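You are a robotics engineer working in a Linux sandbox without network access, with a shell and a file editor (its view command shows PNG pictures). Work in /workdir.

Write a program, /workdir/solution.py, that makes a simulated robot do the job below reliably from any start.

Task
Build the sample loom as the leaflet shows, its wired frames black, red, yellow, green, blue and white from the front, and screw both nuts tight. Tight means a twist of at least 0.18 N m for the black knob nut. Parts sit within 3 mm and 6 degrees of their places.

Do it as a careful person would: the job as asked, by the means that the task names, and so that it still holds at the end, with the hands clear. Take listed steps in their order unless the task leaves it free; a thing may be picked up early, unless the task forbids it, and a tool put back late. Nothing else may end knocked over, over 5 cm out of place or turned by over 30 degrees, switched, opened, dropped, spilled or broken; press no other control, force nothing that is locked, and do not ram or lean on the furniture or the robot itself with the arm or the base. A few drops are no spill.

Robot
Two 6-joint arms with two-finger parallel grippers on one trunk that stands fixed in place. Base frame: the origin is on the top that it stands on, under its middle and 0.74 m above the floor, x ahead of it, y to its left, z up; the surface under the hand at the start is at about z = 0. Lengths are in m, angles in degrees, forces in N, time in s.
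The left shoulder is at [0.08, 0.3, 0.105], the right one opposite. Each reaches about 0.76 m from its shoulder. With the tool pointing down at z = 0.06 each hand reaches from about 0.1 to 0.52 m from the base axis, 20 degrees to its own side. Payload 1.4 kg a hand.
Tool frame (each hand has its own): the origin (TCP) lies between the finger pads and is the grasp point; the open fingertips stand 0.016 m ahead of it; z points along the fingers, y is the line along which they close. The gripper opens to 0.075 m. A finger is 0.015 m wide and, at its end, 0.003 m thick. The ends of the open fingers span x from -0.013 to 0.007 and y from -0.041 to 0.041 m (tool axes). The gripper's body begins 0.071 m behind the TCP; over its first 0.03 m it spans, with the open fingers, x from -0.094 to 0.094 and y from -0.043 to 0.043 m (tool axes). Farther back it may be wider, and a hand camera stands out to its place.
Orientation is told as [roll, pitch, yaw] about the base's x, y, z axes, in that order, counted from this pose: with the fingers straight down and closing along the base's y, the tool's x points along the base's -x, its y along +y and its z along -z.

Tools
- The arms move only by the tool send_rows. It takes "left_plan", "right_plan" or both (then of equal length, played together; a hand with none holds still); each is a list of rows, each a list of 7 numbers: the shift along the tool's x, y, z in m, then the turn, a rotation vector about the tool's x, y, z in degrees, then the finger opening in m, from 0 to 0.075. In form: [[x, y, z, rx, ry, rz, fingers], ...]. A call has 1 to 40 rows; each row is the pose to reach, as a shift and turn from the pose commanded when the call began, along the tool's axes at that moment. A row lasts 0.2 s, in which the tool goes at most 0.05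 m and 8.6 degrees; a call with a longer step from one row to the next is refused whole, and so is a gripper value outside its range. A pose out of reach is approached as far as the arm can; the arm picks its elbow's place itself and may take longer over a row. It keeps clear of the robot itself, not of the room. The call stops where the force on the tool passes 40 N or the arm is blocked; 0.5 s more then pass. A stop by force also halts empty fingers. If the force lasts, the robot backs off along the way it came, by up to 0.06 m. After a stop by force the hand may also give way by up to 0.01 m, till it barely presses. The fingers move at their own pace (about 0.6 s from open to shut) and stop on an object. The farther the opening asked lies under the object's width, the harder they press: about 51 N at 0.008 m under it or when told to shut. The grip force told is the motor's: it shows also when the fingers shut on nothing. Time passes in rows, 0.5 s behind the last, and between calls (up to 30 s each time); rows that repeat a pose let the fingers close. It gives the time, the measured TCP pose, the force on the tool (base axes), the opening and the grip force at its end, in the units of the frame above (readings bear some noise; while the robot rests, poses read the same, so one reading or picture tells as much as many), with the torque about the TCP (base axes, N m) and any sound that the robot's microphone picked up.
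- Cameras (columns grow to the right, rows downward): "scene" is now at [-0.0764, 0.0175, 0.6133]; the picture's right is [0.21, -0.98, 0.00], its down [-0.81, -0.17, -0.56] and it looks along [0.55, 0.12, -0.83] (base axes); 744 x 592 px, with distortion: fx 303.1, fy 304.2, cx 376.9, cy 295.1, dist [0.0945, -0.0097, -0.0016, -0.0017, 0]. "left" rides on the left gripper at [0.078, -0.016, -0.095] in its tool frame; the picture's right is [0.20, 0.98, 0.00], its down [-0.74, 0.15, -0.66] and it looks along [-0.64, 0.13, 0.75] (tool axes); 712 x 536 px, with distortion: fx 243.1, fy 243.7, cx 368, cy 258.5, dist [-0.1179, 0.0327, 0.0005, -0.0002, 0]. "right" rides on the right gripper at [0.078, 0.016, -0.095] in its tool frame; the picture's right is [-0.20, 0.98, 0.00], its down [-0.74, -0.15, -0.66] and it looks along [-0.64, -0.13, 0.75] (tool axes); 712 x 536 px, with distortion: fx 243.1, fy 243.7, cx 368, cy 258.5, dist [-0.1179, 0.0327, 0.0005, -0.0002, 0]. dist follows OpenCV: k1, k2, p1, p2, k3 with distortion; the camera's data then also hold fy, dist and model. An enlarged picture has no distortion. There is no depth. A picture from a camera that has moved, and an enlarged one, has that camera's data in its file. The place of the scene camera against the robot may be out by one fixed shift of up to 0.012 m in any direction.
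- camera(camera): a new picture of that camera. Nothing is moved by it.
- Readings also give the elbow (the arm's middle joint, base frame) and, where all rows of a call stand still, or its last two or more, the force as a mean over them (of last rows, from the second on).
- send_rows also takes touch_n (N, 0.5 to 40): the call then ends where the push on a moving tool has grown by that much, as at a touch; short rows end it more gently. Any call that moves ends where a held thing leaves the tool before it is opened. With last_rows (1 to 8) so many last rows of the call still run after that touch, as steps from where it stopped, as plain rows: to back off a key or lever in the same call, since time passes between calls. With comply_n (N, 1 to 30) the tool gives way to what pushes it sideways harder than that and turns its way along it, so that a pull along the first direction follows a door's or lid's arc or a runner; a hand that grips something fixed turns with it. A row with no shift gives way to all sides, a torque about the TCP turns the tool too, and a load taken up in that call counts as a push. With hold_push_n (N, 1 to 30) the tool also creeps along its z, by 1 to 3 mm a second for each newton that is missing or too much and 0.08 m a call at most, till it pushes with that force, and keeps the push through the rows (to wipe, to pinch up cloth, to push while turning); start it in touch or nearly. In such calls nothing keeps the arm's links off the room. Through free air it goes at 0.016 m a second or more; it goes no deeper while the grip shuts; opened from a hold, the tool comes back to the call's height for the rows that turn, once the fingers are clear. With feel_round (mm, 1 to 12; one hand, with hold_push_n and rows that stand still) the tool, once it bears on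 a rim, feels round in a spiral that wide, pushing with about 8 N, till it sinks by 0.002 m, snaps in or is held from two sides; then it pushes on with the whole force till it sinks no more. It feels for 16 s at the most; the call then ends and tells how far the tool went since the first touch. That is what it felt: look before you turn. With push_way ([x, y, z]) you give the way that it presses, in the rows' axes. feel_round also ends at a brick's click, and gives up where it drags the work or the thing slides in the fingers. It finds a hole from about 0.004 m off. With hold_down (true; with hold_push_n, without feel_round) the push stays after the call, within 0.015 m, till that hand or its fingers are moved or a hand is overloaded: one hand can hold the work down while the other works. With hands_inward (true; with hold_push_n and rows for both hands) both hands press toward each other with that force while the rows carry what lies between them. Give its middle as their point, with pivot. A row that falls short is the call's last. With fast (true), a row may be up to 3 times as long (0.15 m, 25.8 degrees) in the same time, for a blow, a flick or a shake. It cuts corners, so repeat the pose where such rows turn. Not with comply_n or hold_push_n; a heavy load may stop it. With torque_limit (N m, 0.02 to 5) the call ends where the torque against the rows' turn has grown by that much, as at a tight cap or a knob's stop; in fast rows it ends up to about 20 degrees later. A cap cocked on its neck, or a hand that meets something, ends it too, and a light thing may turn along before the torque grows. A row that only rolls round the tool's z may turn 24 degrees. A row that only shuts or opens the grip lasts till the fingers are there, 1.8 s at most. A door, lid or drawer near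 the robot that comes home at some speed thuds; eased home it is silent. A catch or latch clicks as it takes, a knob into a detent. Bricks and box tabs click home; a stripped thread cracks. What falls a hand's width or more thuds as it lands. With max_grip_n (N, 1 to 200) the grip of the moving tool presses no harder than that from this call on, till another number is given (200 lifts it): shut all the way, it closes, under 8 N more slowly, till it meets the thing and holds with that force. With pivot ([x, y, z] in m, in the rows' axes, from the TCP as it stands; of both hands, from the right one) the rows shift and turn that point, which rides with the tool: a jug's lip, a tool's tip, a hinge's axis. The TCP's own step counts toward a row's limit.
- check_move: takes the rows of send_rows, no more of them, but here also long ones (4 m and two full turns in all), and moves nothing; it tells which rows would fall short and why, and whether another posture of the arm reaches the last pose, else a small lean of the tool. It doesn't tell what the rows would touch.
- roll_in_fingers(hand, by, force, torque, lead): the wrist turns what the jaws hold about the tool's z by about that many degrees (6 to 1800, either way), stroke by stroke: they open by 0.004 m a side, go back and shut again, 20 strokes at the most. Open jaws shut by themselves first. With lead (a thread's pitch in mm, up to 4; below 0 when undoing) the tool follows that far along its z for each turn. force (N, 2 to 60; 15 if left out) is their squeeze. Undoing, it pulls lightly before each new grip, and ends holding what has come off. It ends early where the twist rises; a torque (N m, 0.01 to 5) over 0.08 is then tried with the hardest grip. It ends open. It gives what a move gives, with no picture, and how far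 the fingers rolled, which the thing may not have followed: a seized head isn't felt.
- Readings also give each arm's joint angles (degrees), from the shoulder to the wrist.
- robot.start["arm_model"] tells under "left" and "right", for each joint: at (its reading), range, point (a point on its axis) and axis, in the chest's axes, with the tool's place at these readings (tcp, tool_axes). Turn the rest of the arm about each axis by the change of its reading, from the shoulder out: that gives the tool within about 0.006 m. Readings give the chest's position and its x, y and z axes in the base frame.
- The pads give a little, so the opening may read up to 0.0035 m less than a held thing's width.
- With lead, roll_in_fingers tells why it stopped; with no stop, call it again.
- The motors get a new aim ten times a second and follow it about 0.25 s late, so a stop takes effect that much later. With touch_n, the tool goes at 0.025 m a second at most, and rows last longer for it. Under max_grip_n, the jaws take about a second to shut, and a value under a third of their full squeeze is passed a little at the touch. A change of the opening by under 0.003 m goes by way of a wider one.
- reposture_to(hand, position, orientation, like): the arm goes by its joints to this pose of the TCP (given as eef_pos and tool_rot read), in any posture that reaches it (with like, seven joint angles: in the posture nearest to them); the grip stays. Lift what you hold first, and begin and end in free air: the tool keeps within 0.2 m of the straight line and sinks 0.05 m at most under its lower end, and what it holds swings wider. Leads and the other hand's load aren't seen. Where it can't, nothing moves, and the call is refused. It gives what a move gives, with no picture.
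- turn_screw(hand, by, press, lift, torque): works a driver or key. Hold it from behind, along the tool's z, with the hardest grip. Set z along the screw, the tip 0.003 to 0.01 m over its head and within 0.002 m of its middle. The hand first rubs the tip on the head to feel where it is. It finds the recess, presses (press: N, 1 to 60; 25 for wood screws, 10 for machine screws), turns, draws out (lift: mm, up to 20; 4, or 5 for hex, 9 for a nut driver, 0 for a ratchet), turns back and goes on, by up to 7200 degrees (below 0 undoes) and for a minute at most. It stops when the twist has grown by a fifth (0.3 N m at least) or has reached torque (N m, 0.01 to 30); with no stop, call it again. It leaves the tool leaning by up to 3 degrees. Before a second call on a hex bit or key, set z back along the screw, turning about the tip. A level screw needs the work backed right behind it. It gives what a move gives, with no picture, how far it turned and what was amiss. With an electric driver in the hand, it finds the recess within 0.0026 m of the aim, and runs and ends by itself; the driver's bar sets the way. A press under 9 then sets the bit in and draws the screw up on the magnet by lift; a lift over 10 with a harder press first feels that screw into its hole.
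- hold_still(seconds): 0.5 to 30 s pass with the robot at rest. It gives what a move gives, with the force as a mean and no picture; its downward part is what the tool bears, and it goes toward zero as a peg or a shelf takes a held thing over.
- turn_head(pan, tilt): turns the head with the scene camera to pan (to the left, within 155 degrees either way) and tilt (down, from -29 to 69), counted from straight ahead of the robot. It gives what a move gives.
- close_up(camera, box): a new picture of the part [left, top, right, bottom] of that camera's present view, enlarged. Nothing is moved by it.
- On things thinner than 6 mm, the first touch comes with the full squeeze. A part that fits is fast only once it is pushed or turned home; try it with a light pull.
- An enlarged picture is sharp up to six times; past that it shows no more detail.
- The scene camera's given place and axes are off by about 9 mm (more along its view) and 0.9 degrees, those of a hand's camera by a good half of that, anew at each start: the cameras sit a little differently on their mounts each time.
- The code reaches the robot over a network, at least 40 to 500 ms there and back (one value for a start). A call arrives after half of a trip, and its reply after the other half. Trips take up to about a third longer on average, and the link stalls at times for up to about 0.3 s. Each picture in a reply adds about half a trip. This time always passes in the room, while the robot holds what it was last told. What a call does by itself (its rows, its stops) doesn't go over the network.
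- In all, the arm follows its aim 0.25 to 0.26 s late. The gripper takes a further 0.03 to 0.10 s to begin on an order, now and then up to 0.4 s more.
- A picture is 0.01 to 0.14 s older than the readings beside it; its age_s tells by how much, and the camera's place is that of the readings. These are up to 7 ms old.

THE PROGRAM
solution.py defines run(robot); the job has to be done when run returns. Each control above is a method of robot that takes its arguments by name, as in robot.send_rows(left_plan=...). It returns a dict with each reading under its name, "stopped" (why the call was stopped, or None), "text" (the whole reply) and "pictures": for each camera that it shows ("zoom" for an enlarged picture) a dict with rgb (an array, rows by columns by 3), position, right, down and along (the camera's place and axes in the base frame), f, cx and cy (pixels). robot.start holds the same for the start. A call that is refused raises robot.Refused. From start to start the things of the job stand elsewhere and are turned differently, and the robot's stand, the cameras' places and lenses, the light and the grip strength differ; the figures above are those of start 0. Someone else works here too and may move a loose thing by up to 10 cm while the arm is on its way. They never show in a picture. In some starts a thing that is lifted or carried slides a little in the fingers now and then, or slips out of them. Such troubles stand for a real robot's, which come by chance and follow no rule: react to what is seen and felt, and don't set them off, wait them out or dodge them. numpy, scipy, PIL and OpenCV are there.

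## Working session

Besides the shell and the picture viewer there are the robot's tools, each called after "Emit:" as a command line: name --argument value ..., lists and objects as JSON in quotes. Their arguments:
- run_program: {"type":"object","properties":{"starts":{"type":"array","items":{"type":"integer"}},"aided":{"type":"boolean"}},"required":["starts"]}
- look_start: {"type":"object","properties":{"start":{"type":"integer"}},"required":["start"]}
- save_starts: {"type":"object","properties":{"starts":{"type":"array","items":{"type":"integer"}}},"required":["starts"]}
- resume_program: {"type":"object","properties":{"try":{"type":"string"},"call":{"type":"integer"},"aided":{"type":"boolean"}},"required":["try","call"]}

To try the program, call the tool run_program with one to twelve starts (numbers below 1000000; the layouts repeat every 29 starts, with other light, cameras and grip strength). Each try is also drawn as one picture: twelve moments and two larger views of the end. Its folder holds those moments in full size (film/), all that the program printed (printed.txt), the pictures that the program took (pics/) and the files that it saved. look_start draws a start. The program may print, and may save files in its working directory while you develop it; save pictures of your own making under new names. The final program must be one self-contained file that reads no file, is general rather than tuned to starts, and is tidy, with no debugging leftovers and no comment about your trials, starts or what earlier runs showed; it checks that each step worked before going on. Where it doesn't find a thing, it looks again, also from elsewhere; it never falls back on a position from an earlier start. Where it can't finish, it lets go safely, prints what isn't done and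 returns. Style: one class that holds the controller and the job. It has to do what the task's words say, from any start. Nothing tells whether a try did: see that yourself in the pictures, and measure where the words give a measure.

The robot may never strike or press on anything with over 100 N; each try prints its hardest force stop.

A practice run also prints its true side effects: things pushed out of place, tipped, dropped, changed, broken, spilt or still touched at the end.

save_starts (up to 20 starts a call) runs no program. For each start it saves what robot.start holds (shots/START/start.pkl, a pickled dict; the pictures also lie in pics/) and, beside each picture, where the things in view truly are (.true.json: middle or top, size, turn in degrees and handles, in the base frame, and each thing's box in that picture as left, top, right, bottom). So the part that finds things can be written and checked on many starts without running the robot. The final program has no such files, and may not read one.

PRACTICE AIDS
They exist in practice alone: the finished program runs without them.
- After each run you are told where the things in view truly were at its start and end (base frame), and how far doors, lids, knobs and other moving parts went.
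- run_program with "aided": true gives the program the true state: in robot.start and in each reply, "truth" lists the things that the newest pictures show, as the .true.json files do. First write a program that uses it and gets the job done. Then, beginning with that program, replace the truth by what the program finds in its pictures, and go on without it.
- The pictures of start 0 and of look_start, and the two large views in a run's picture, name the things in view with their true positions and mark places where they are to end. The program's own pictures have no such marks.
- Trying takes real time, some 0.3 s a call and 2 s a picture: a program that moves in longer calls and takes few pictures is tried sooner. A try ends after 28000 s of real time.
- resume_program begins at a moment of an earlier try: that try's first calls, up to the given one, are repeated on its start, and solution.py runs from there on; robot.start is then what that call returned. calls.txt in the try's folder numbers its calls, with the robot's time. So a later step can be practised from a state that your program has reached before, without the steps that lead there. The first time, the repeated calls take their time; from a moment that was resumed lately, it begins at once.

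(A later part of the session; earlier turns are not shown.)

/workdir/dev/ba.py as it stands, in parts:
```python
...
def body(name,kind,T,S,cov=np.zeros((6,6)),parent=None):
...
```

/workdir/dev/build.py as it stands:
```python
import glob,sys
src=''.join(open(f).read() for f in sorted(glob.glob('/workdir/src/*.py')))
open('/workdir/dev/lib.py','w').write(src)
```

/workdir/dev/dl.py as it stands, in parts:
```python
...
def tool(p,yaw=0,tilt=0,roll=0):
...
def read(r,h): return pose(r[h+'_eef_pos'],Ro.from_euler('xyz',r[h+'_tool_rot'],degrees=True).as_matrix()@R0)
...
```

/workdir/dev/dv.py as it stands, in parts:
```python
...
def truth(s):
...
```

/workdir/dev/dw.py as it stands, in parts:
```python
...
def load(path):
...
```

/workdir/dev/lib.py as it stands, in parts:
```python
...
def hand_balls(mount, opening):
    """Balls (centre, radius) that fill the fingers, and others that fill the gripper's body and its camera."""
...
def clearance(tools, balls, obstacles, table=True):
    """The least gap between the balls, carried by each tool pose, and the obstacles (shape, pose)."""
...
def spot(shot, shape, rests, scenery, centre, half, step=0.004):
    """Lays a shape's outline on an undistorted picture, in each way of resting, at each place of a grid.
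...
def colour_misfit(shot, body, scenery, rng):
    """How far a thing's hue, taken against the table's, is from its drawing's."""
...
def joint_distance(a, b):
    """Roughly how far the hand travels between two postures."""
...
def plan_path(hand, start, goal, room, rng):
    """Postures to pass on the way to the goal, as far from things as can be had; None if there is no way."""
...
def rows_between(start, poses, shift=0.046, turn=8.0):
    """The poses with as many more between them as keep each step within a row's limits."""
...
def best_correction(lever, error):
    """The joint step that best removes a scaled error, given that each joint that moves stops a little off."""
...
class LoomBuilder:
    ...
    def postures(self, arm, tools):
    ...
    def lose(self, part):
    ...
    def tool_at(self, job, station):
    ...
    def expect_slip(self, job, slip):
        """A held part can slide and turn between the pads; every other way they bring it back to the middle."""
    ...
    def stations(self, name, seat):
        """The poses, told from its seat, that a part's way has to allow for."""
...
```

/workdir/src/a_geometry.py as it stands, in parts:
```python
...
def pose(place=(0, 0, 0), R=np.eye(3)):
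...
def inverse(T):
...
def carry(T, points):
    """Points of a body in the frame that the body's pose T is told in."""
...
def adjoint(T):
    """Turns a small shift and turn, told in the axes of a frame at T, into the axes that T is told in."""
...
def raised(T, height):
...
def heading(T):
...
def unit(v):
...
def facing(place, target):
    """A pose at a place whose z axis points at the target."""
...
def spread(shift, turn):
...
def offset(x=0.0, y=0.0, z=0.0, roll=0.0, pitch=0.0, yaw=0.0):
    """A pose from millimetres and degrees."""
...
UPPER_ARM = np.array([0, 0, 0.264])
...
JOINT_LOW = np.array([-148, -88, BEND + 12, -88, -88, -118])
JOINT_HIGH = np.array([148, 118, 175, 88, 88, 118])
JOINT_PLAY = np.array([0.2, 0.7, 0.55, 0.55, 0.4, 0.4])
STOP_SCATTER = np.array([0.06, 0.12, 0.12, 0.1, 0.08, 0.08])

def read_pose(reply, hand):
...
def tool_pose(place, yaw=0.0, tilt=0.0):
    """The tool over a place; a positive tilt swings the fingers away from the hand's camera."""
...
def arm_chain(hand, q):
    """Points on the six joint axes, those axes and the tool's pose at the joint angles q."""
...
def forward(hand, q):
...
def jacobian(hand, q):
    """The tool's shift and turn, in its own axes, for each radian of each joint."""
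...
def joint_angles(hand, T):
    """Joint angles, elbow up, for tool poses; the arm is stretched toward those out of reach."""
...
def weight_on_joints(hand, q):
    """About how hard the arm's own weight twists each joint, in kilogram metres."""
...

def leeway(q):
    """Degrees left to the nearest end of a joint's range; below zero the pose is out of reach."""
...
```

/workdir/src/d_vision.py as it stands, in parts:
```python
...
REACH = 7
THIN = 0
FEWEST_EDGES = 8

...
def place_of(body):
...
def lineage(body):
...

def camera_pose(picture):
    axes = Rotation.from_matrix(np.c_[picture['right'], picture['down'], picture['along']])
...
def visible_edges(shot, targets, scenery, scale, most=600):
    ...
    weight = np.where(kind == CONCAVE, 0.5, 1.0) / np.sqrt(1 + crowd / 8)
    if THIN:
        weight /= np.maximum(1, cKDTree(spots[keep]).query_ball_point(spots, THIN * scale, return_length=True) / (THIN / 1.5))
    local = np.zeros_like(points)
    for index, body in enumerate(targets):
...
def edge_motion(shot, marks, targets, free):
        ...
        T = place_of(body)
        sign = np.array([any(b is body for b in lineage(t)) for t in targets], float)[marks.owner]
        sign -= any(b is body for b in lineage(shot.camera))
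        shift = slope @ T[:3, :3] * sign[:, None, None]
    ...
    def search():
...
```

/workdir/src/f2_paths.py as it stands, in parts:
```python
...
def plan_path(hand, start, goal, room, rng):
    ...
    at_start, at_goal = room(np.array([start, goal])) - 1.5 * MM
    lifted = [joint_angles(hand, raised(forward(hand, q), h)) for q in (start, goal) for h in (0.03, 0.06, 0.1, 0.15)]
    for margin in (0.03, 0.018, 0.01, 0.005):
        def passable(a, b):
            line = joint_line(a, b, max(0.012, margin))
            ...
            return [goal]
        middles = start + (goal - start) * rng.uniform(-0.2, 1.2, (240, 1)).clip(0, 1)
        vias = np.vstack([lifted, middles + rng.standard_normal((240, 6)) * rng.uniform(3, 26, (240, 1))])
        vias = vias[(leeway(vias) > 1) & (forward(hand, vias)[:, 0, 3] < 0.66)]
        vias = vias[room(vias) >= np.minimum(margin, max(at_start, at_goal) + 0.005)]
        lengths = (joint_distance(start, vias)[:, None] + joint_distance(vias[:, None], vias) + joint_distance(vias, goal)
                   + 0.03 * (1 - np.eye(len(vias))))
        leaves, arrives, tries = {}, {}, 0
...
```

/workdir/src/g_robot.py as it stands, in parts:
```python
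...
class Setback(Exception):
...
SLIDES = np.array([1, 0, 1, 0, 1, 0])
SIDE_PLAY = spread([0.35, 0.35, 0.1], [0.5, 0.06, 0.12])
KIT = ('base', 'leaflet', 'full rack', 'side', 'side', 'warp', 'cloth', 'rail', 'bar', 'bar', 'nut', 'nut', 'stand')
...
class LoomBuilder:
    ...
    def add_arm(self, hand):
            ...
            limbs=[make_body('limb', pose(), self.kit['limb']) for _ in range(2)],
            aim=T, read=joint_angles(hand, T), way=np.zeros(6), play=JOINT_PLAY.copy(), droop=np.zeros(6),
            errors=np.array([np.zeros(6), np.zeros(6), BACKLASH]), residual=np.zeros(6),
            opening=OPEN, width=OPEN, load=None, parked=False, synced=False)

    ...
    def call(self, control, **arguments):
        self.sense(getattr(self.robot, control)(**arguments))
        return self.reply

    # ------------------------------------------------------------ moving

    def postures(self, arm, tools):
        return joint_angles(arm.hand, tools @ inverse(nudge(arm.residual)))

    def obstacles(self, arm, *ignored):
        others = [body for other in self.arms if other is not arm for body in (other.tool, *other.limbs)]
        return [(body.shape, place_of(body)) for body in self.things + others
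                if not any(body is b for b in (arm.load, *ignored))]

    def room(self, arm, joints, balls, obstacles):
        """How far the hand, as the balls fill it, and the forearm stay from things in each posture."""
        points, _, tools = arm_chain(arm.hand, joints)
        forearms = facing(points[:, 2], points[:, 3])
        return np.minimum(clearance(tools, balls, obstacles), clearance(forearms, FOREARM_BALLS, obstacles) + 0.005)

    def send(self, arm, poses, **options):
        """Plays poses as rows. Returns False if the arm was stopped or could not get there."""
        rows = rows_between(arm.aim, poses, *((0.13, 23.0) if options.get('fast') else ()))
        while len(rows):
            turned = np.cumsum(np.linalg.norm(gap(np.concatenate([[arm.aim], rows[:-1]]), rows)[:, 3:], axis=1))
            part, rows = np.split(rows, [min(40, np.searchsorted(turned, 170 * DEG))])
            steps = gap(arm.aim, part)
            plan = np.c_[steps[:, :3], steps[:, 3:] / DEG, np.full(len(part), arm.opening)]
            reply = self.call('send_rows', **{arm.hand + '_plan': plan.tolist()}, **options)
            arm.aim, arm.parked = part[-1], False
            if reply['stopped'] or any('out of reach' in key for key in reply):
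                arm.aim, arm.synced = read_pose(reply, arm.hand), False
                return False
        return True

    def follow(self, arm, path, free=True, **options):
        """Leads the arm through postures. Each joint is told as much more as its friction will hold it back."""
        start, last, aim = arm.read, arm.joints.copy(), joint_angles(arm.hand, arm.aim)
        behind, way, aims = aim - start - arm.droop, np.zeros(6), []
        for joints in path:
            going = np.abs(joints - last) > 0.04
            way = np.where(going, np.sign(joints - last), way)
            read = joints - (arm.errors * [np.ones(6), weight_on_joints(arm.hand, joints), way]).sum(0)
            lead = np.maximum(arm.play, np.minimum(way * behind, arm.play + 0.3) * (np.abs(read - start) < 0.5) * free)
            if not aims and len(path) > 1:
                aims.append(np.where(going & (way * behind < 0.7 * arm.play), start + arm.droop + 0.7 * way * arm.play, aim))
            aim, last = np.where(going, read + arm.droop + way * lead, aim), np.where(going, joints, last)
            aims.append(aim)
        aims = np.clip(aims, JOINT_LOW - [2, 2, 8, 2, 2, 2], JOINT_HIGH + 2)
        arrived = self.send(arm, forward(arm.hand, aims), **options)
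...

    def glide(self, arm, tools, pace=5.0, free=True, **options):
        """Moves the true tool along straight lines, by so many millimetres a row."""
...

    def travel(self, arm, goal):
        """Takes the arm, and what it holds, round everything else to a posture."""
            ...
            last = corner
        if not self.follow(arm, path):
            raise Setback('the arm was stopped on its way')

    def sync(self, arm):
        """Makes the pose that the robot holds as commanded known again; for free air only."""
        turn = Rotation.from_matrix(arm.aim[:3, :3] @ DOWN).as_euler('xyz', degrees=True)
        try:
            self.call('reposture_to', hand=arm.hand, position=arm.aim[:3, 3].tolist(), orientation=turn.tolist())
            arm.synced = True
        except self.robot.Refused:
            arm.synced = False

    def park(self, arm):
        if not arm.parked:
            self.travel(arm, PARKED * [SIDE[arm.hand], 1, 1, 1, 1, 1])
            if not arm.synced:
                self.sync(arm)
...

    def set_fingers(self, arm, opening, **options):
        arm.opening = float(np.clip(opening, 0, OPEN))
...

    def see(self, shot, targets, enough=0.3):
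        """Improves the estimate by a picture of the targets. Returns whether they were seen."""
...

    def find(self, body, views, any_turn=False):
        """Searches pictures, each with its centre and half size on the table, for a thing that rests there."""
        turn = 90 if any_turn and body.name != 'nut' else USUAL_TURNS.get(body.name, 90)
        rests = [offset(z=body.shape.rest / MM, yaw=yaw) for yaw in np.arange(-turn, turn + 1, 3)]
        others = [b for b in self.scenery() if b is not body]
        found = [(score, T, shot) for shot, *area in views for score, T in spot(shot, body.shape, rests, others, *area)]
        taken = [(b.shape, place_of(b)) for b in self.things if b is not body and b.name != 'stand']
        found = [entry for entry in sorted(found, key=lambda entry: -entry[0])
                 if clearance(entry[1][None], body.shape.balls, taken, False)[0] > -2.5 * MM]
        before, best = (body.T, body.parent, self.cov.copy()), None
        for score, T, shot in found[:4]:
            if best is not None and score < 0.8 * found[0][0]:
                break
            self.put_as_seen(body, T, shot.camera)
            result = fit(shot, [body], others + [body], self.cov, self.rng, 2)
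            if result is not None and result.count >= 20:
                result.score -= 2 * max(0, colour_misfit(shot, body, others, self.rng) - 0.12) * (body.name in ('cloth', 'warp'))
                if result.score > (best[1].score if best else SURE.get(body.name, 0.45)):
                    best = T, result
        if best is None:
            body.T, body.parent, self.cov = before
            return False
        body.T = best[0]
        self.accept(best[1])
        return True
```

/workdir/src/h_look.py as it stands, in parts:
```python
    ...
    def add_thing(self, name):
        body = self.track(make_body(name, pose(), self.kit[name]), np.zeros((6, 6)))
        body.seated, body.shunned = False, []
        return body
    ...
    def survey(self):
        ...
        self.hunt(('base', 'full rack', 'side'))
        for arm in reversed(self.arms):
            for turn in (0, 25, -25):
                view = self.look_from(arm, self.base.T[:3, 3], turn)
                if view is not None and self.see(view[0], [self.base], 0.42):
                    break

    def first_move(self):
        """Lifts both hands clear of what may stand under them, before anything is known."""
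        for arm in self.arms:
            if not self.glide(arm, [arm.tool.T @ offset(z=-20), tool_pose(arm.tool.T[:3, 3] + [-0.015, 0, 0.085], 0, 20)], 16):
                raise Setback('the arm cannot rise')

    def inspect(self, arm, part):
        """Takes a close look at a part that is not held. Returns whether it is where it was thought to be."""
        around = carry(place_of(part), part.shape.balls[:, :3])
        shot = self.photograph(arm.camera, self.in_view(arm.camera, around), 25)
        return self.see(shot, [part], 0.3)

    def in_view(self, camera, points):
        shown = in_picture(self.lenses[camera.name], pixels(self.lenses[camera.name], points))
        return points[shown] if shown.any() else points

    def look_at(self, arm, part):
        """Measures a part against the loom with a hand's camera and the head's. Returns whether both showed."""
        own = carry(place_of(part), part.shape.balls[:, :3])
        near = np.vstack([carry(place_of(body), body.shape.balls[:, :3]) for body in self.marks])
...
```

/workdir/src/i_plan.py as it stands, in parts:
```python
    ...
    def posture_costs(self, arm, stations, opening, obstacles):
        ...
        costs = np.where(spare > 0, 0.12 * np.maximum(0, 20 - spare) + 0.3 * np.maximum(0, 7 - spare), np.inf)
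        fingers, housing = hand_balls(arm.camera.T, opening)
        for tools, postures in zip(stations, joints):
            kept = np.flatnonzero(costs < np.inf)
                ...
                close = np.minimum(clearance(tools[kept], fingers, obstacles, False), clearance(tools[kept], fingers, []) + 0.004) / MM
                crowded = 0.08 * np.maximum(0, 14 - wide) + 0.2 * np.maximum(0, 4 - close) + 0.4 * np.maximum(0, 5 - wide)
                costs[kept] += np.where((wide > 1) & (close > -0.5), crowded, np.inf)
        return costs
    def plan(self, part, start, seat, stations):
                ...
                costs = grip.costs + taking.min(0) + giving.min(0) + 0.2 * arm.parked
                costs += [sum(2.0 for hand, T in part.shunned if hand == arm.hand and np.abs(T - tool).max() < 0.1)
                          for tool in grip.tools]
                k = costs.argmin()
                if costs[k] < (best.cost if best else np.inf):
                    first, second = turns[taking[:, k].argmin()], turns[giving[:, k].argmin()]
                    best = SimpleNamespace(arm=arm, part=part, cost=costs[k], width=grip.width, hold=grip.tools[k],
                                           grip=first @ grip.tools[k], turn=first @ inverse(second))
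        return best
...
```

```bash
cd /workdir; cat > dev/q1.py <<'E'
import sys; sys.path.insert(0,'/workdir/dev')
from dw import *
for s in (14,7):
    print(s,[(k,(T[:3,3]*1000).round(),round(heading(T))) for k,T in truth(s) if k in('side','stand','base')])
b,e=load('/workdir/runs/019_start14/state_s1_4.pkl')
print([(p.name,place_of(p)[:3,3]*1000) for p in b.lost], b.arms[0].tool.T[:3,3])
b,e=load('/workdir/runs/019_start14/state_s1_2.pkl')
print([(p.name,place_of(p)[:3,3]*1000) for p in b.things if p.name=='side'])
# no free way
for f in ['14/state_s1_5','2/state_s0_2','7/state_s1_5','1/state_s5_8','1/state_s4_7']:
    try: b,e=load('/workdir/runs/019_start'+f+'.pkl')
    except Exception as x: print(f,x); continue
    job=b.job
    if job is None: print(f,'no job'); continue
    arm=job.arm
    balls, obstacles = np.vstack(hand_balls(arm.camera.T, max(arm.opening, arm.width))), b.obstacles(arm)
    balls = np.vstack([balls, np.c_[carry(arm.load.T, arm.load.shape.balls[:, :3]), arm.load.shape.balls[:, 3]]])
    goal=b.postures(arm,b.tool_at(job,b.stations(job.part.name,job.seat)[0]))
    room=lambda q:b.room(arm,q,balls,obstacles)
    print(f,room(np.array([arm.joints,goal]))*1000,arm.joints,goal)
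    for q in (arm.joints,goal):
        L=np.array([joint_angles(arm.hand, raised(forward(arm.hand, q), h)) for h in (0.01,0.03, 0.06, 0.1, 0.15)]); print(room(L)*1000,leeway(L))
    for k in range(4):
        t=time.process_time(); r=plan_path(arm.hand,arm.joints,goal,room,np.random.default_rng(k)); print(None if r is None else len(r),'%.1f'%(time.process_time()-t),end='; ')
    print()
E
python3 dev/q1.py; ls runs/019_start1/ | grep state | tr '\n' ' '; grep -h -o 'w 0.00[0-9]* [2-9][0-9]' runs/019_start14/printed.txt | sort | uniq -c | head
```

```text
14 [('base', array([349., 250.,   0.]), 2), ('side', array([330., 652.,   0.]), -3), ('side', array([355., 572.,   6.]), 0), ('stand', array([355., 598.,   0.]), 0)]
7 [('base', array([385.,  30.,   0.]), -3), ('side', array([355., 424.,   6.]), 0), ('side', array([355., 372.,   6.]), 0), ('stand', array([355., 398.,   0.]), 0)]
[('bar', array([0., 0., 0.])), ('side', array([400.45, 546.76, 107.72]))] [0.39 0.54 0.21]
[('side', array([350.63, 174.3 ,  16.2 ])), ('side', array([328.91, 647.18,  -0.26]))]
14/state_s1_5 [23.89 15.42] [ 50.89  19.63  74.95  63.42 -18.93 -38.71] [ -4.78 -14.74 112.85  53.14   9.95   2.44]
[ 33.84  53.79 109.11 149.11 169.37] [ 22.1   16.92   8.15 -11.29 -18.67]
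[15.42 15.44 15.46 20.01 49.32] [32.65 28.23 21.57 12.37 -0.71]
None 3.1; 2 0.3; None 2.8; 2 0.5; 
2/state_s0_2 [27.37 15.79] [ 31.43   3.61  97.69  57.84 -12.06 -29.46] [-35.15  13.54  83.33  58.11   8.07  31.62]
[ 37.37  57.37  64.56  67.06 177.37] [ 27.88  23.26  16.11   5.77 -11.33]
[15.78 15.76 15.72 20.24 37.88] [ 27.51  22.61  14.69   1.66 -17.66]
2 0.3; 2 0.2; None 2.6; 2 0.4; 
7/state_s1_5 [30.73 15.4 ] [ 14.54  -5.8  107.2   55.4   -5.97 -14.21] [-38.42  18.91  75.95  68.07  18.92  29.99]
[ 38.77  54.92  90.73 130.73 180.73] [30.33 25.81 18.94  9.34 -4.67]
[15.43 15.5  15.61 20.29 17.21] [ 17.47  12.33   3.69 -13.92 -23.82]
2 1.2; 3 0.4; 3 0.4; 2 1.5; 
1/state_s5_8 [29.74 13.92] [ 33.43   6.24 114.26  50.67  -4.52 -33.6 ] [-22.24 -12.96 117.36  72.35  -9.53 -68.98]
[ 39.74  59.74  89.74 129.74 179.74] [35.04 30.48 23.68 14.56  2.7 ]
[ 23.91  43.9   68.05 194.01 244.01] [ 13.38   8.89   2.22  -6.8  -18.97]
None 1.5; 3 0.2; 3 0.5; 3 0.3; 
1/state_s4_7 [Errno 2] No such file or directory: '/workdir/runs/019_start1/state_s4_7.pkl'
state_fail.pkl state_s0_1.pkl state_s10_13.pkl state_s11_14.pkl state_s12_15.pkl state_s12_16.pkl state_s12_17.pkl state_s12_18.pkl state_s12_19.pkl state_s12_20.pkl state_s12_21.pkl state_s12_22.pkl state_s1_2.pkl state_s1_3.pkl state_s2_4.pkl state_s3_5.pkl state_s4_6.pkl state_s5_7.pkl state_s5_8.pkl state_s6_9.pkl state_s7_10.pkl state_s8_11.pkl state_s9_12.pkl 
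```

```bash
cd /workdir; grep -h PICK runs/019_start*/printed.txt | grep -E 'white|blue|green|yellow|red|black' | cut -c12-120 | head -40; grep -h -o -E ' w 0.00[0-9]* [2-9][0-9]' runs/01[2-9]*/printed.txt | cut -c1-9 | sort | uniq -c | head
```

```text
 PICK white left cost 0.9 grip [-4.5   0.   81.91] [ 0.5   0.   -0.87] [0. 1. 0.]
 PICK blue left cost 0.9 grip [-4.5   0.   81.91] [ 0.5   0.   -0.87] [0. 1. 0.]
 PICK green left cost 0.9 grip [-4.5   0.   81.91] [ 0.5   0.   -0.87] [0. 1. 0.]
 PICK yellow left cost 0.9 grip [-4.5   0.   81.91] [ 0.5   0.   -0.87] [0. 1. 0.]
 PICK red left cost 1.0 grip [-5.16  0.   81.61] [ 0.57  0.   -0.82] [0. 1. 0.]
 PICK black left cost 1.0 grip [-5.79  0.   81.18] [ 0.64  0.   -0.77] [0. 1. 0.]
 PICK white left cost 0.9 grip [-4.5   0.   81.91] [ 0.5   0.   -0.87] [0. 1. 0.]
 PICK blue left cost 0.9 grip [-4.5   0.   81.91] [ 0.5   0.   -0.87] [0. 1. 0.]
 PICK green left cost 1.1 grip [-4.5   0.   81.91] [ 0.5   0.   -0.87] [0. 1. 0.]
 PICK yellow left cost 1.0 grip [-5.16  0.   81.61] [ 0.57  0.   -0.82] [0. 1. 0.]
 PICK red left cost 1.0 grip [-5.16  0.   81.61] [ 0.57  0.   -0.82] [0. 1. 0.]
 PICK black left cost 1.0 grip [-5.79  0.   81.18] [ 0.64  0.   -0.77] [0. 1. 0.]
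 PICK white left cost 1.0 grip [-5.79  0.   81.18] [ 0.64  0.   -0.77] [0. 1. 0.]
 PICK blue left cost 1.1 grip [-6.36  0.   80.63] [ 0.71  0.   -0.71] [0. 1. 0.]
 PICK green right cost 4.2 grip [-0.   -6.89 69.96] [ 0.    0.77 -0.64] [-1.  0.  0.]
 PICK green left cost 1.2 grip [-5.16  0.   81.61] [ 0.57  0.   -0.82] [0. 1. 0.]
 PICK yellow left cost 1.0 grip [-5.16  0.   81.61] [ 0.57  0.   -0.82] [0. 1. 0.]
 PICK red left cost 1.6 grip [-6.89  0.   79.96] [ 0.77  0.   -0.64] [0. 1. 0.]
 PICK black right cost 2.5 grip [-0.   -7.37 78.17] [ 0.    0.82 -0.57] [-1.  0.  0.]
 PICK white right cost 1.2 grip [-5.79  0.   81.18] [ 0.64  0.   -0.77] [0. 1. 0.]
 PICK blue right cost 1.0 grip [-5.79  0.   81.18] [ 0.64  0.   -0.77] [0. 1. 0.]
 PICK green right cost 1.4 grip [-5.79  0.   81.18] [ 0.64  0.   -0.77] [0. 1. 0.]
 PICK yellow right cost 1.1 grip [-6.36  0.   80.63] [ 0.71  0.   -0.71] [0. 1. 0.]
 PICK red right cost 1.1 grip [-6.36  0.   80.63] [ 0.71  0.   -0.71] [0. 1. 0.]
 PICK black right cost 1.1 grip [-6.36  0.   80.63] [ 0.71  0.   -0.71] [0. 1. 0.]
 PICK white right cost 0.7 grip [-0.   -6.36 70.63] [ 0.    0.71 -0.71] [-1.  0.  0.]
 PICK blue right cost 0.8 grip [-0.   -6.36 70.63] [ 0.    0.71 -0.71] [-1.  0.  0.]
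    316  w 0.005 
     72  w 0.0051
     27  w 0.0052
     24  w 0.0053
```

```bash
cd /workdir; cat > dev/q2.py <<'E'
import sys; sys.path.insert(0,'/workdir/dev')
from dw import *
for d in sorted(glob.glob(f'/workdir/runs/{sys.argv[1]}_start*')):
    s=int(d.split('start')[-1])
    try: b,e=load(d+'/state_s0_1.pkl')
    except Exception: continue
    tr=truth(s); out=[]
    for p in b.things:
        c=[np.linalg.norm((T[:2,3]-place_of(p)[:2,3]))*1000 for k,T in tr if k==p.name]
        if c and min(c)>9: out.append('%s %.0f'%(p.name,min(c)))
    print(s,out,'lost',[p.name for p in b.lost])
E
python3 dev/q2.py 019
```

```text
1 ['leaflet 17'] lost ['rail', 'stand']
13 ['leaflet 14'] lost ['stand']
14 ['leaflet 23', 'side 12', 'side 11', 'rail 9', 'nut 10', 'nut 9'] lost ['bar', 'stand']
2 ['base 9', 'leaflet 16', 'side 14', 'side 15', 'rail 11', 'bar 12', 'bar 11', 'nut 12', 'nut 13'] lost ['stand']
3 ['warp 9'] lost ['stand']
5 ['leaflet 17', 'bar 10', 'bar 10', 'nut 9', 'nut 10'] lost ['stand']
7 ['leaflet 18'] lost ['stand']
```

```bash
cd /workdir; cp -r src src_019; python3 - <<'E'
import re
def sub(f,a,b,n=1):
    p='/workdir/src/'+f; s=open(p).read()
    assert s.count(a)>=1,(f,a)
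    assert n==0 or s.count(a)==n,(f,a,s.count(a))
    open(p,'w').write(s.replace(a,b))
# vision
sub('d_vision.py','THIN = 0\n','')
sub('d_vision.py','''    if THIN:
        weight /= np.maximum(1, cKDTree(spots[keep]).query_ball_point(spots, THIN * scale, return_length=True) / (THIN / 1.5))
''','''    weight /= np.maximum(1, cKDTree(spots[keep]).query_ball_point(spots, 7 * scale, return_length=True) / 4.7)
''')
# arm
sub('a_geometry.py','JOINT_PLAY = np.array([0.2, 0.7, 0.55, 0.55, 0.4, 0.4])\nSTOP_SCATTER = np.array([0.06, 0.12, 0.12, 0.1, 0.08, 0.08])',
 'JOINT_PLAY = np.array([0.25, 0.29, 0.46, 0.5, 0.38, 0.35])\nPLAY_PER_LOAD = np.array([0, 0.57, 0, 0, 0, 0])\nSTOP_SCATTER = np.array([0.06, 0.12, 0.12, 0.1, 0.08, 0.08])')
sub('a_geometry.py','''def leeway(q):''','''def upper_arm_gap(hand, q, balls):
    """How far balls (centre, radius) that ride on the tool stay from the same arm's upper arm, in each posture."""
    points, _, tools = arm_chain(hand, q)
    places, way = carry(tools, balls[:, :3]) - points[:, 1:2], unit(points[:, 2:3] - points[:, 1:2])
    along = np.clip((places * way).sum(-1, keepdims=True), 0, UPPER_ARM[2])
    return (np.linalg.norm(places - along * way, axis=-1) - balls[:, 3]).min(-1) - 0.042


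def leeway(q):''')
sub('f2_paths.py','''    lifted = [joint_angles(hand, raised(forward(hand, q), h)) for q in (start, goal) for h in (0.03, 0.06, 0.1, 0.15)]
    for margin in (0.03, 0.018, 0.01, 0.005):
''','''    lifted = np.array([joint_angles(hand, raised(forward(hand, np.array([start, goal])), height))
                       for height in (0, 0.03, 0.06, 0.1, 0.15, 0.2)]).clip(JOINT_LOW + 3, JOINT_HIGH - 3)
    for margin in (0.03, 0.02, 0.014, 0.01, 0.007, 0.005):
''')
sub('f2_paths.py','''        middles = start + (goal - start) * rng.uniform(-0.2, 1.2, (240, 1)).clip(0, 1)
        vias = np.vstack([lifted, middles + rng.standard_normal((240, 6)) * rng.uniform(3, 26, (240, 1))])
''','''        first, last = np.moveaxis(rng.choice(lifted, 240), 1, 0)
        middles = first + (last - first) * rng.uniform(-0.3, 1.3, (240, 1)).clip(0, 1)
        vias = np.vstack([*lifted[1:], middles + rng.standard_normal((240, 6)) * rng.uniform(2, 20, (240, 1))])
''')
sub('f2_paths.py','''                   + 0.03 * (1 - np.eye(len(vias))))''','''                   + rng.uniform(0.02, 0.12, (len(vias), len(vias))) * (1 - np.eye(len(vias))))''')
E
python3 dev/build.py; python3 dev/q1.py | grep -v '^\['
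```

```text
14 [('base', array([349., 250.,   0.]), 2), ('side', array([330., 652.,   0.]), -3), ('side', array([355., 572.,   6.]), 0), ('stand', array([355., 598.,   0.]), 0)]
7 [('base', array([385.,  30.,   0.]), -3), ('side', array([355., 424.,   6.]), 0), ('side', array([355., 372.,   6.]), 0), ('stand', array([355., 398.,   0.]), 0)]
14/state_s1_5 [23.89 15.42] [ 50.89  19.63  74.95  63.42 -18.93 -38.71] [ -4.78 -14.74 112.85  53.14   9.95   2.44]
3 0.4; 3 0.3; 2 0.2; 3 0.9; 
2/state_s0_2 [27.37 15.79] [ 31.43   3.61  97.69  57.84 -12.06 -29.46] [-35.15  13.54  83.33  58.11   8.07  31.62]
2 0.2; 2 0.2; 2 0.3; 2 0.3; 
7/state_s1_5 [30.73 15.4 ] [ 14.54  -5.8  107.2   55.4   -5.97 -14.21] [-38.42  18.91  75.95  68.07  18.92  29.99]
3 0.3; 2 1.0; 2 0.3; 2 0.9; 
1/state_s5_8 [29.74 13.92] [ 33.43   6.24 114.26  50.67  -4.52 -33.6 ] [-22.24 -12.96 117.36  72.35  -9.53 -68.98]
3 0.2; 3 0.2; 2 0.6; 3 0.3; 
1/state_s4_7 [Errno 2] No such file or directory: '/workdir/runs/019_start1/state_s4_7.pkl'
```

```bash
cd /workdir; python3 - <<'E'
import glob,re,numpy as np
from collections import defaultdict
D=defaultdict(list)
for f in glob.glob('/workdir/runs/019_start*/printed.txt'):
    for l in open(f):
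        m=re.search(r'see (\w+) (\S+) (OK|FAIL) score ([-\d.]+) sup \S+ n (\d+)',l)
        if m:
            n=m.group(2); n='frame' if n in('white','blue','green','yellow','red','black') else 'marks' if 'base' in n else n
            D[n,'scene' if m.group(1)=='scene' else 'hand'].append((int(m.group(5)),float(m.group(4))))
for k in sorted(D):
    v=np.array(D[k]); print(k,len(v),np.sort(v[:,0])[:8].astype(int),np.percentile(v[:,0],[10,50]),np.sort(v[:,1])[:6],np.percentile(v[:,1],[10,50]))
E
```

```text
('bar', 'hand') 161 [ 56  69  91  98 101 113 115 121] [132. 172.] [0.43 0.43 0.43 0.43 0.44 0.45] [0.49 0.59]
('bar', 'scene') 88 [143 147 160 162 173 176 178 180] [181.7 228. ] [0.31 0.38 0.38 0.39 0.4  0.4 ] [0.41 0.48]
('cloth', 'hand') 60 [ 88 124 137 148 153 172 173 186] [172.9 229. ] [0.19 0.4  0.4  0.4  0.42 0.44] [0.44  0.495]
('cloth', 'scene') 31 [ 38  50  63 136 157 160 160 164] [136. 230.] [0.29 0.3  0.34 0.34 0.36 0.36] [0.34 0.42]
('finger+finger', 'hand') 16 [236 241 242 244 244 247 251 251] [241.5 251.5] [0.51 0.52 0.56 0.56 0.56 0.6 ] [0.54 0.61]
('frame', 'hand') 337 [ 23  76 140 141 150 204 283 295] [367.6 529. ] [0.34 0.35 0.35 0.35 0.36 0.36] [0.51 0.62]
('frame', 'scene') 215 [249 253 257 291 326 362 371 372] [443.6 553. ] [0.18 0.18 0.18 0.19 0.2  0.2 ] [0.4 0.6]
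('marks', 'hand') 565 [ 71 101 104 109 110 110 142 194] [ 396.4 1124. ] [0.18 0.18 0.21 0.22 0.22 0.24] [0.54 0.61]
('marks', 'scene') 551 [572 597 607 616 622 627 634 635] [ 780. 1550.] [-0.02  0.03  0.06  0.07  0.1   0.12] [0.52 0.59]
('nut', 'hand') 128 [ 93  98  98  98  99 100 100 101] [103.7 123. ] [0.16 0.42 0.43 0.43 0.44 0.47] [0.527 0.68 ]
('nut', 'scene') 56 [27 28 31 33 37 39 39 39] [39. 47.] [0.09 0.09 0.11 0.12 0.13 0.15] [0.16  0.535]
('rail', 'hand') 50 [128 139 140 140 142 142 142 142] [142.  171.5] [0.35 0.36 0.36 0.36 0.38 0.39] [0.389 0.61 ]
('rail', 'scene') 24 [382 393 394 394 395 395 395 395] [394. 396.] [0.53 0.53 0.54 0.55 0.55 0.56] [0.543 0.575]
('side', 'hand') 152 [274 275 275 278 335 510 514 516] [558.2 618.5] [0.22 0.24 0.24 0.26 0.27 0.28] [0.4  0.46]
('side', 'scene') 83 [284 312 314 323 325 331 335 344] [360.6 654. ] [0.21 0.24 0.24 0.25 0.26 0.26] [0.29 0.51]
('warp', 'hand') 58 [ 88 156 157 160 163 167 181 182] [176.8 246.5] [0.44 0.44 0.44 0.44 0.45 0.45] [0.45  0.535]
('warp', 'scene') 30 [ 88  91 104 108 134 168 175 176] [107.6 221.5] [0.28 0.31 0.32 0.33 0.35 0.35] [0.329 0.455]
```

```bash
cd /workdir; cat > dev/ed.py <<'E'
def sub(f,a,b,n=1):
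    p='/workdir/src/'+f if not f.startswith('/') else f; s=open(p).read()
    assert s.count(a)>=1,(f,a)
    assert n==0 or s.count(a)==n,(f,a,s.count(a))
    open(p,'w').write(s.replace(a,b))
def cut(f,a,b,new):
    """replace from the start of a up to (not including) b"""
    p='/workdir/src/'+f; s=open(p).read()
    assert s.count(a)==1,(f,a,s.count(a)); i=s.index(a); j=len(s) if b is None else s.index(b,i+1)
    open(p,'w').write(s[:i]+new+s[j:])
E
python3 - <<'E'
import sys; sys.path.insert(0,'/workdir/dev')
from ed import *
G='g_robot.py'
sub('d_vision.py','''def camera_pose(picture):''','''def among(body, bodies):
    return any(body is other for other in bodies)


def camera_pose(picture):''')
sub('d_vision.py','''        sign = np.array([any(b is body for b in lineage(t)) for t in targets], float)[marks.owner]
        sign -= any(b is body for b in lineage(shot.camera))''','''        sign = np.array([among(body, lineage(target)) for target in targets], float)[marks.owner]
        sign -= among(body, lineage(shot.camera))''')
sub(G,"way=np.zeros(6), play=JOINT_PLAY.copy(), droop=np.zeros(6),","way=np.zeros(6), play=np.zeros(6), droop=np.zeros(6),")
sub(G,"opening=OPEN, width=OPEN, load=None, parked=False, synced=False)","opening=OPEN, width=OPEN, load=None, least=0.0, parked=False, synced=False, shunned=[])")
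sub(G,'''        self.sense(getattr(self.robot, control)(**arguments))
        return self.reply
''','''        try:
            self.sense(getattr(self.robot, control)(**arguments))
        except self.robot.Refused as refusal:
            raise Setback(f'{control} was refused: {refusal}') from None
        return self.reply
''')
cut(G,'    def obstacles(self, arm, *ignored):','    def glide(','''    def obstacles(self, arm, *ignored):
        others = [body for other in self.arms if other is not arm for body in (other.tool, *other.limbs)]
        return [(body.shape, place_of(body)) for body in self.things + others if not among(body, (arm.load, *ignored))]

    def room(self, arm, joints, balls, obstacles):
        """How far the hand, as the balls fill it, and the forearm stay from things in each posture."""
        points, _, tools = arm_chain(arm.hand, joints)
        forearms = facing(points[:, 2], points[:, 3])
        return np.min([clearance(tools, balls, obstacles), clearance(forearms, FOREARM_BALLS, obstacles) + 0.005,
                       upper_arm_gap(arm.hand, joints, balls[::3]) - 0.012], axis=0)

    def send(self, arm, poses, **options):
        """Plays poses as rows. Returns False if the arm was stopped or could not get there."""
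        rows = rows_between(arm.aim, poses)
        while len(rows):
            turned = np.cumsum(np.linalg.norm(gap(np.concatenate([[arm.aim], rows[:-1]]), rows)[:, 3:], axis=1))
            part, rows = np.split(rows, [min(40, np.searchsorted(turned, 170 * DEG))])
            steps = gap(arm.aim, part)
            plan = np.c_[steps[:, :3], steps[:, 3:] / DEG, np.full(len(part), arm.opening)]
            reply = self.call('send_rows', **{arm.hand + '_plan': plan.tolist()}, **options)
            arm.aim, arm.parked = part[-1], False
            short = any('out of reach' in key for key in reply)
            if short:
                arm.shunned.append(arm.joints)
            if short or reply['stopped']:
                arm.aim = read_pose(reply, arm.hand)
                for each in self.arms:
                    self.sync(each)
                return False
        return True

    def sync(self, arm):
        """Makes the pose that the robot holds as commanded, which rows are counted from, equal to the aim."""
        turn = Rotation.from_matrix(arm.aim[:3, :3] @ DOWN).as_euler('xyz', degrees=True)
        try:
            reply = self.call('reposture_to', hand=arm.hand, position=arm.aim[:3, 3].tolist(), orientation=turn.tolist(),
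                              like=list(self.reply[arm.hand + '_joint angles']))
            arm.synced = not reply['stopped']
        except Setback:
            arm.synced = False

    def follow(self, arm, path, free=True):
        """Leads the arm through postures. Each joint is told as much more as its friction will hold it back."""
        start, last, aim = arm.read, arm.joints.copy(), joint_angles(arm.hand, arm.aim)
        behind, way, aims = aim - start - arm.droop, np.zeros(6), []
        for joints in path:
            going, weight = np.abs(joints - last) > 0.04, weight_on_joints(arm.hand, joints)
            way = np.where(going, np.sign(joints - last), way)
            read = joints - (arm.errors * [np.ones(6), weight, way]).sum(0)
            play = JOINT_PLAY + PLAY_PER_LOAD * np.abs(weight) + arm.play
            lead = np.maximum(play, np.minimum(way * behind, play + 0.3) * (np.abs(read - start) < 0.5) * free)
            if not aims and len(path) > 1:
                aims.append(np.where(going & (way * behind < 0.7 * play), start + arm.droop + 0.7 * way * play, aim))
            aim, last = np.where(going, read + arm.droop + way * lead, aim), np.where(going, joints, last)
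            aims.append(aim)
        arrived = self.send(arm, forward(arm.hand, np.clip(aims, JOINT_LOW - [2, 2, 8, 2, 2, 2], JOINT_HIGH + 2)))
        if arrived and free and arm.synced:
            surplus = (aim - arm.read - arm.droop - way * play) * (way * arm.way > 0.9) * (np.abs(arm.read - start) > 0.12)
            arm.play = np.clip(arm.play + 0.12 * way * surplus, -0.5 * JOINT_PLAY, 0.8 * JOINT_PLAY)
            arm.droop = np.clip(arm.droop + 0.12 * surplus, -0.5, 0.5)
        if arm.load is not None and arm.width < arm.least:
            raise Setback('it slipped out of the fingers')
        return arrived

''')
cut(G,'    def glide(','    def travel(','''    def glide(self, arm, tools, pace=5.0, free=True):
        """Moves the true tool along straight lines, by so many millimetres a row; if not free, it may touch things."""
        path = self.postures(arm, rows_between(arm.tool.T, tools, pace * MM, 0.45 * pace))
        if leeway(path).min() < min(-4, leeway(arm.joints) - 1):
            arm.shunned.append(arm.joints)
            raise Setback('the way is out of reach')
        if not self.follow(arm, path, free) and free:
            raise Setback('the hand was stopped')

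    def settle(self, arm, goal, focus, tolerance):
        """Brings a frame that rides on the tool to a goal, as far as the readings tell."""
        for _ in range(7):
            error = gap(arm.tool.T @ focus, goal) / tolerance
            lever = adjoint(inverse(focus)) @ jacobian(arm.hand, arm.joints) * DEG / tolerance[:, None]
            step = best_correction(lever, error)
            if np.abs(error).max() < 1 or not step.any():
                return
            if np.abs(error).max() > 8:
                self.glide(arm, [goal @ inverse(focus)], 10)
            elif not self.follow(arm, [arm.joints + step]):
                raise Setback('the hand was stopped')

''')
cut(G,'''        if not self.follow(arm, path):
            raise Setback('the arm was stopped on its way')''','    def set_fingers(','''        if not self.follow(arm, path):
            raise Setback('the arm was stopped on its way')
        self.sync(arm)

    def park(self, arm):
        if not arm.parked:
            self.travel(arm, PARKED * [SIDE[arm.hand], 1, 1, 1, 1, 1])
            arm.parked = True

    def take_up(self, arm):
        """Clears the table for one arm."""
        for other in self.arms:
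            if other is not arm:
                self.park(other)

''')
cut(G,'    def see(','    def find(','''    def see(self, shot, targets, enough=0.3, doubt=None):
        """Improves the estimate by a picture of the targets. Returns whether they were seen.

        Where they fit badly, they are tried again with that much more doubt about the first one's pose.
        """
        best, slots = None, np.ix_(targets[0].slots, targets[0].slots)
        for extra in [0] + [doubt] * (doubt is not None):
            cov = self.cov.copy()
            cov[slots] += extra
            result = fit(shot, targets, self.scenery(), cov, self.rng)
            if result and result.count >= (25 if targets[0].name == 'nut' else 50) and result.score > enough:
                best, enough = result, result.score + 0.05
                if result.score > 0.5:
                    break
        if best:
            self.accept(best)
        return best is not None

''')
cut(G,'    def find(',None,'''    def find(self, body, views, any_turn=False):
        """Searches pictures, each with its centre and half size on the table, for a thing that rests there."""
        turn = 90 if any_turn and body.name != 'nut' else USUAL_TURNS.get(body.name, 90)
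        rests = [offset(z=body.shape.rest / MM, yaw=yaw) for yaw in np.arange(-turn, turn + 1, 3)]
        others = [b for b in self.scenery() if not among(body, lineage(b))]
        found = [(score, T, shot) for shot, *area in views for score, T in spot(shot, body.shape, rests, others, *area)]
        taken = [(b.shape, place_of(b)) for b in self.things if among(b, others) and b.name not in ('stand', 'foot')]
        found = [(score - 0.2 * sum(np.linalg.norm(T[:3, 3] - place) < 0.02 for place in body.missed), T, shot)
                 for score, T, shot in found if clearance(T[None], body.shape.balls, taken, False)[0] > -2.5 * MM]
        found.sort(key=lambda entry: -entry[0])
        before, best = (body.T, body.parent, self.cov.copy()), None
        for score, T, shot in found[:4]:
            if best is not None and score < 0.8 * found[0][0]:
                break
            self.put_as_seen(body, T, shot.camera)
            result = fit(shot, [body], self.scenery() + [body], self.cov, self.rng, 2)
            if result is not None and result.count >= 20:
                result.score -= 0.06 * sum(np.linalg.norm(T[:3, 3] - place) < 0.02 for place in body.missed)
                result.score -= 2 * max(0, colour_misfit(shot, body, others, self.rng) - 0.12) * (body.name in ('cloth', 'warp'))
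                if result.score > (best[1].score if best else SURE.get(body.name, 0.45)):
                    best = T, result
        if best is None:
            body.T, body.parent, self.cov = before
            return False
        body.T = best[0]
        self.accept(best[1])
        return True
''')
H='h_look.py'
sub(H,"body.seated, body.shunned = False, []","body.seat, body.seated, body.missed = None, False, []")
cut(H,'''        for arm in reversed(self.arms):
            for turn in (0, 25, -25):''','    def in_view(','''        for arm in reversed(self.arms):
            if not self.show_base(arm):
                self.lose(self.base)
                self.hunt(('base',))
                self.show_base(arm)

    def show_base(self, arm):
        for turn in (0, 25, -25):
            view = self.look_from(arm, self.base.T[:3, 3], turn)
            if view is not None and self.see(view[0], [self.base], 0.42):
                return True
        return False

    def first_move(self):
        """Lifts both hands clear of what may stand under them, before anything is known."""
        for arm in self.arms:
            tools = tool_pose(arm.tool.T[:3, 3] + [-0.015, 0, 0.085], 0, np.array([20, 25, 30, 35, 40]))
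            self.glide(arm, [arm.tool.T @ offset(z=-15), tools[np.argmax(np.minimum(leeway(self.postures(arm, tools)), 8))]], 16, False)

    def inspect(self, arm, part, enough, doubt):
        """Takes a close look at a part. Returns whether it is about where it was thought to be."""
        around = carry(place_of(part), part.shape.balls[:, :3])
        return self.see(self.photograph(arm.camera, self.in_view(arm.camera, around), 25), [part], enough, doubt)

''')
cut(H,'    def look_at(',None,'''    def look_at(self, arm, part, doubt=None):
        """Measures a part against the loom with a hand's camera and the head's. Returns whether each of them showed."""
        own = carry(place_of(part), part.shape.balls[:, :3])
        near = np.vstack([carry(place_of(body), body.shape.balls[:, :3]) for body in self.marks])
        near = near[np.linalg.norm(near[:, None] - own[::3], axis=2).min(1) < 0.06]
        found = []
        for camera in (arm.camera, self.head):
            shot = self.photograph(camera, self.in_view(camera, np.vstack([own, near])))
            found.append((self.see(shot, self.marks, 0.4, spread([6, 6, 0], [0, 0, 2])), self.see(shot, [part], 0.32, doubt)))
        return np.any(found, axis=0)

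    def watch(self, job):
        """Finds how the held part stands to the loom."""
        self.expect_slip(job, 0.3)
        loom_seen, part_seen = self.look_at(job.arm, job.part)
        if not loom_seen:
            self.lose(self.base)
            raise Setback('the base is not where it was')
        return part_seen or self.inspect(job.arm, job.part, 0.35, WIDE_SLIP)
''')
I='i_plan.py'
sub(I,'''        fingers, housing = hand_balls(arm.camera.T, opening)
''','''        for shunned in arm.shunned:
            costs += 1.5 * np.exp(-(joint_distance(joints, shunned).min(0) / 0.04) ** 2)
        fingers, housing = hand_balls(arm.camera.T, opening)
        own_foot = [(self.kit['foot'], pose(FOOT[arm.hand]))]
''')
sub(I,'''                crowded = 0.08 * np.maximum(0, 14 - wide) + 0.2 * np.maximum(0, 4 - close) + 0.4 * np.maximum(0, 5 - wide)
''','''                own = np.minimum(clearance(tools[kept], np.vstack([fingers[::4], housing]), own_foot, False),
                                 upper_arm_gap(arm.hand, postures[kept], housing)) / MM
                crowded = np.maximum(0, [14 - wide, 5 - wide, 4 - close, 45 - own]).T @ [0.08, 0.4, 0.2, 0.04]
''')
sub(I,'''                costs += [sum(2.0 for hand, T in part.shunned if hand == arm.hand and np.abs(T - tool).max() < 0.1)
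                          for tool in grip.tools]
''','')
sub(I,'''                    best = SimpleNamespace(arm=arm, part=part, cost=costs[k], width=grip.width, hold=grip.tools[k],
                                           grip=first @ grip.tools[k], turn=first @ inverse(second))''','''                    best = SimpleNamespace(arm=arm, part=part, origin=start, cost=costs[k], width=grip.width, tries=0,
                                           grip=first @ grip.tools[k], hold=second @ grip.tools[k], turn=first @ inverse(second))''')
sub(G,"SIDE_PLAY = ","WIDE_SLIP = spread([6, 0.3, 6], [0.5, 10, 0.5])\nSIDE_PLAY = ")
E
grep -n "joint angles" runs/019_start14/printed.txt | head -2; grep -rn "like=" dev/*.py runs/021_start7/solution.py | head
```

```text
(no output)
```

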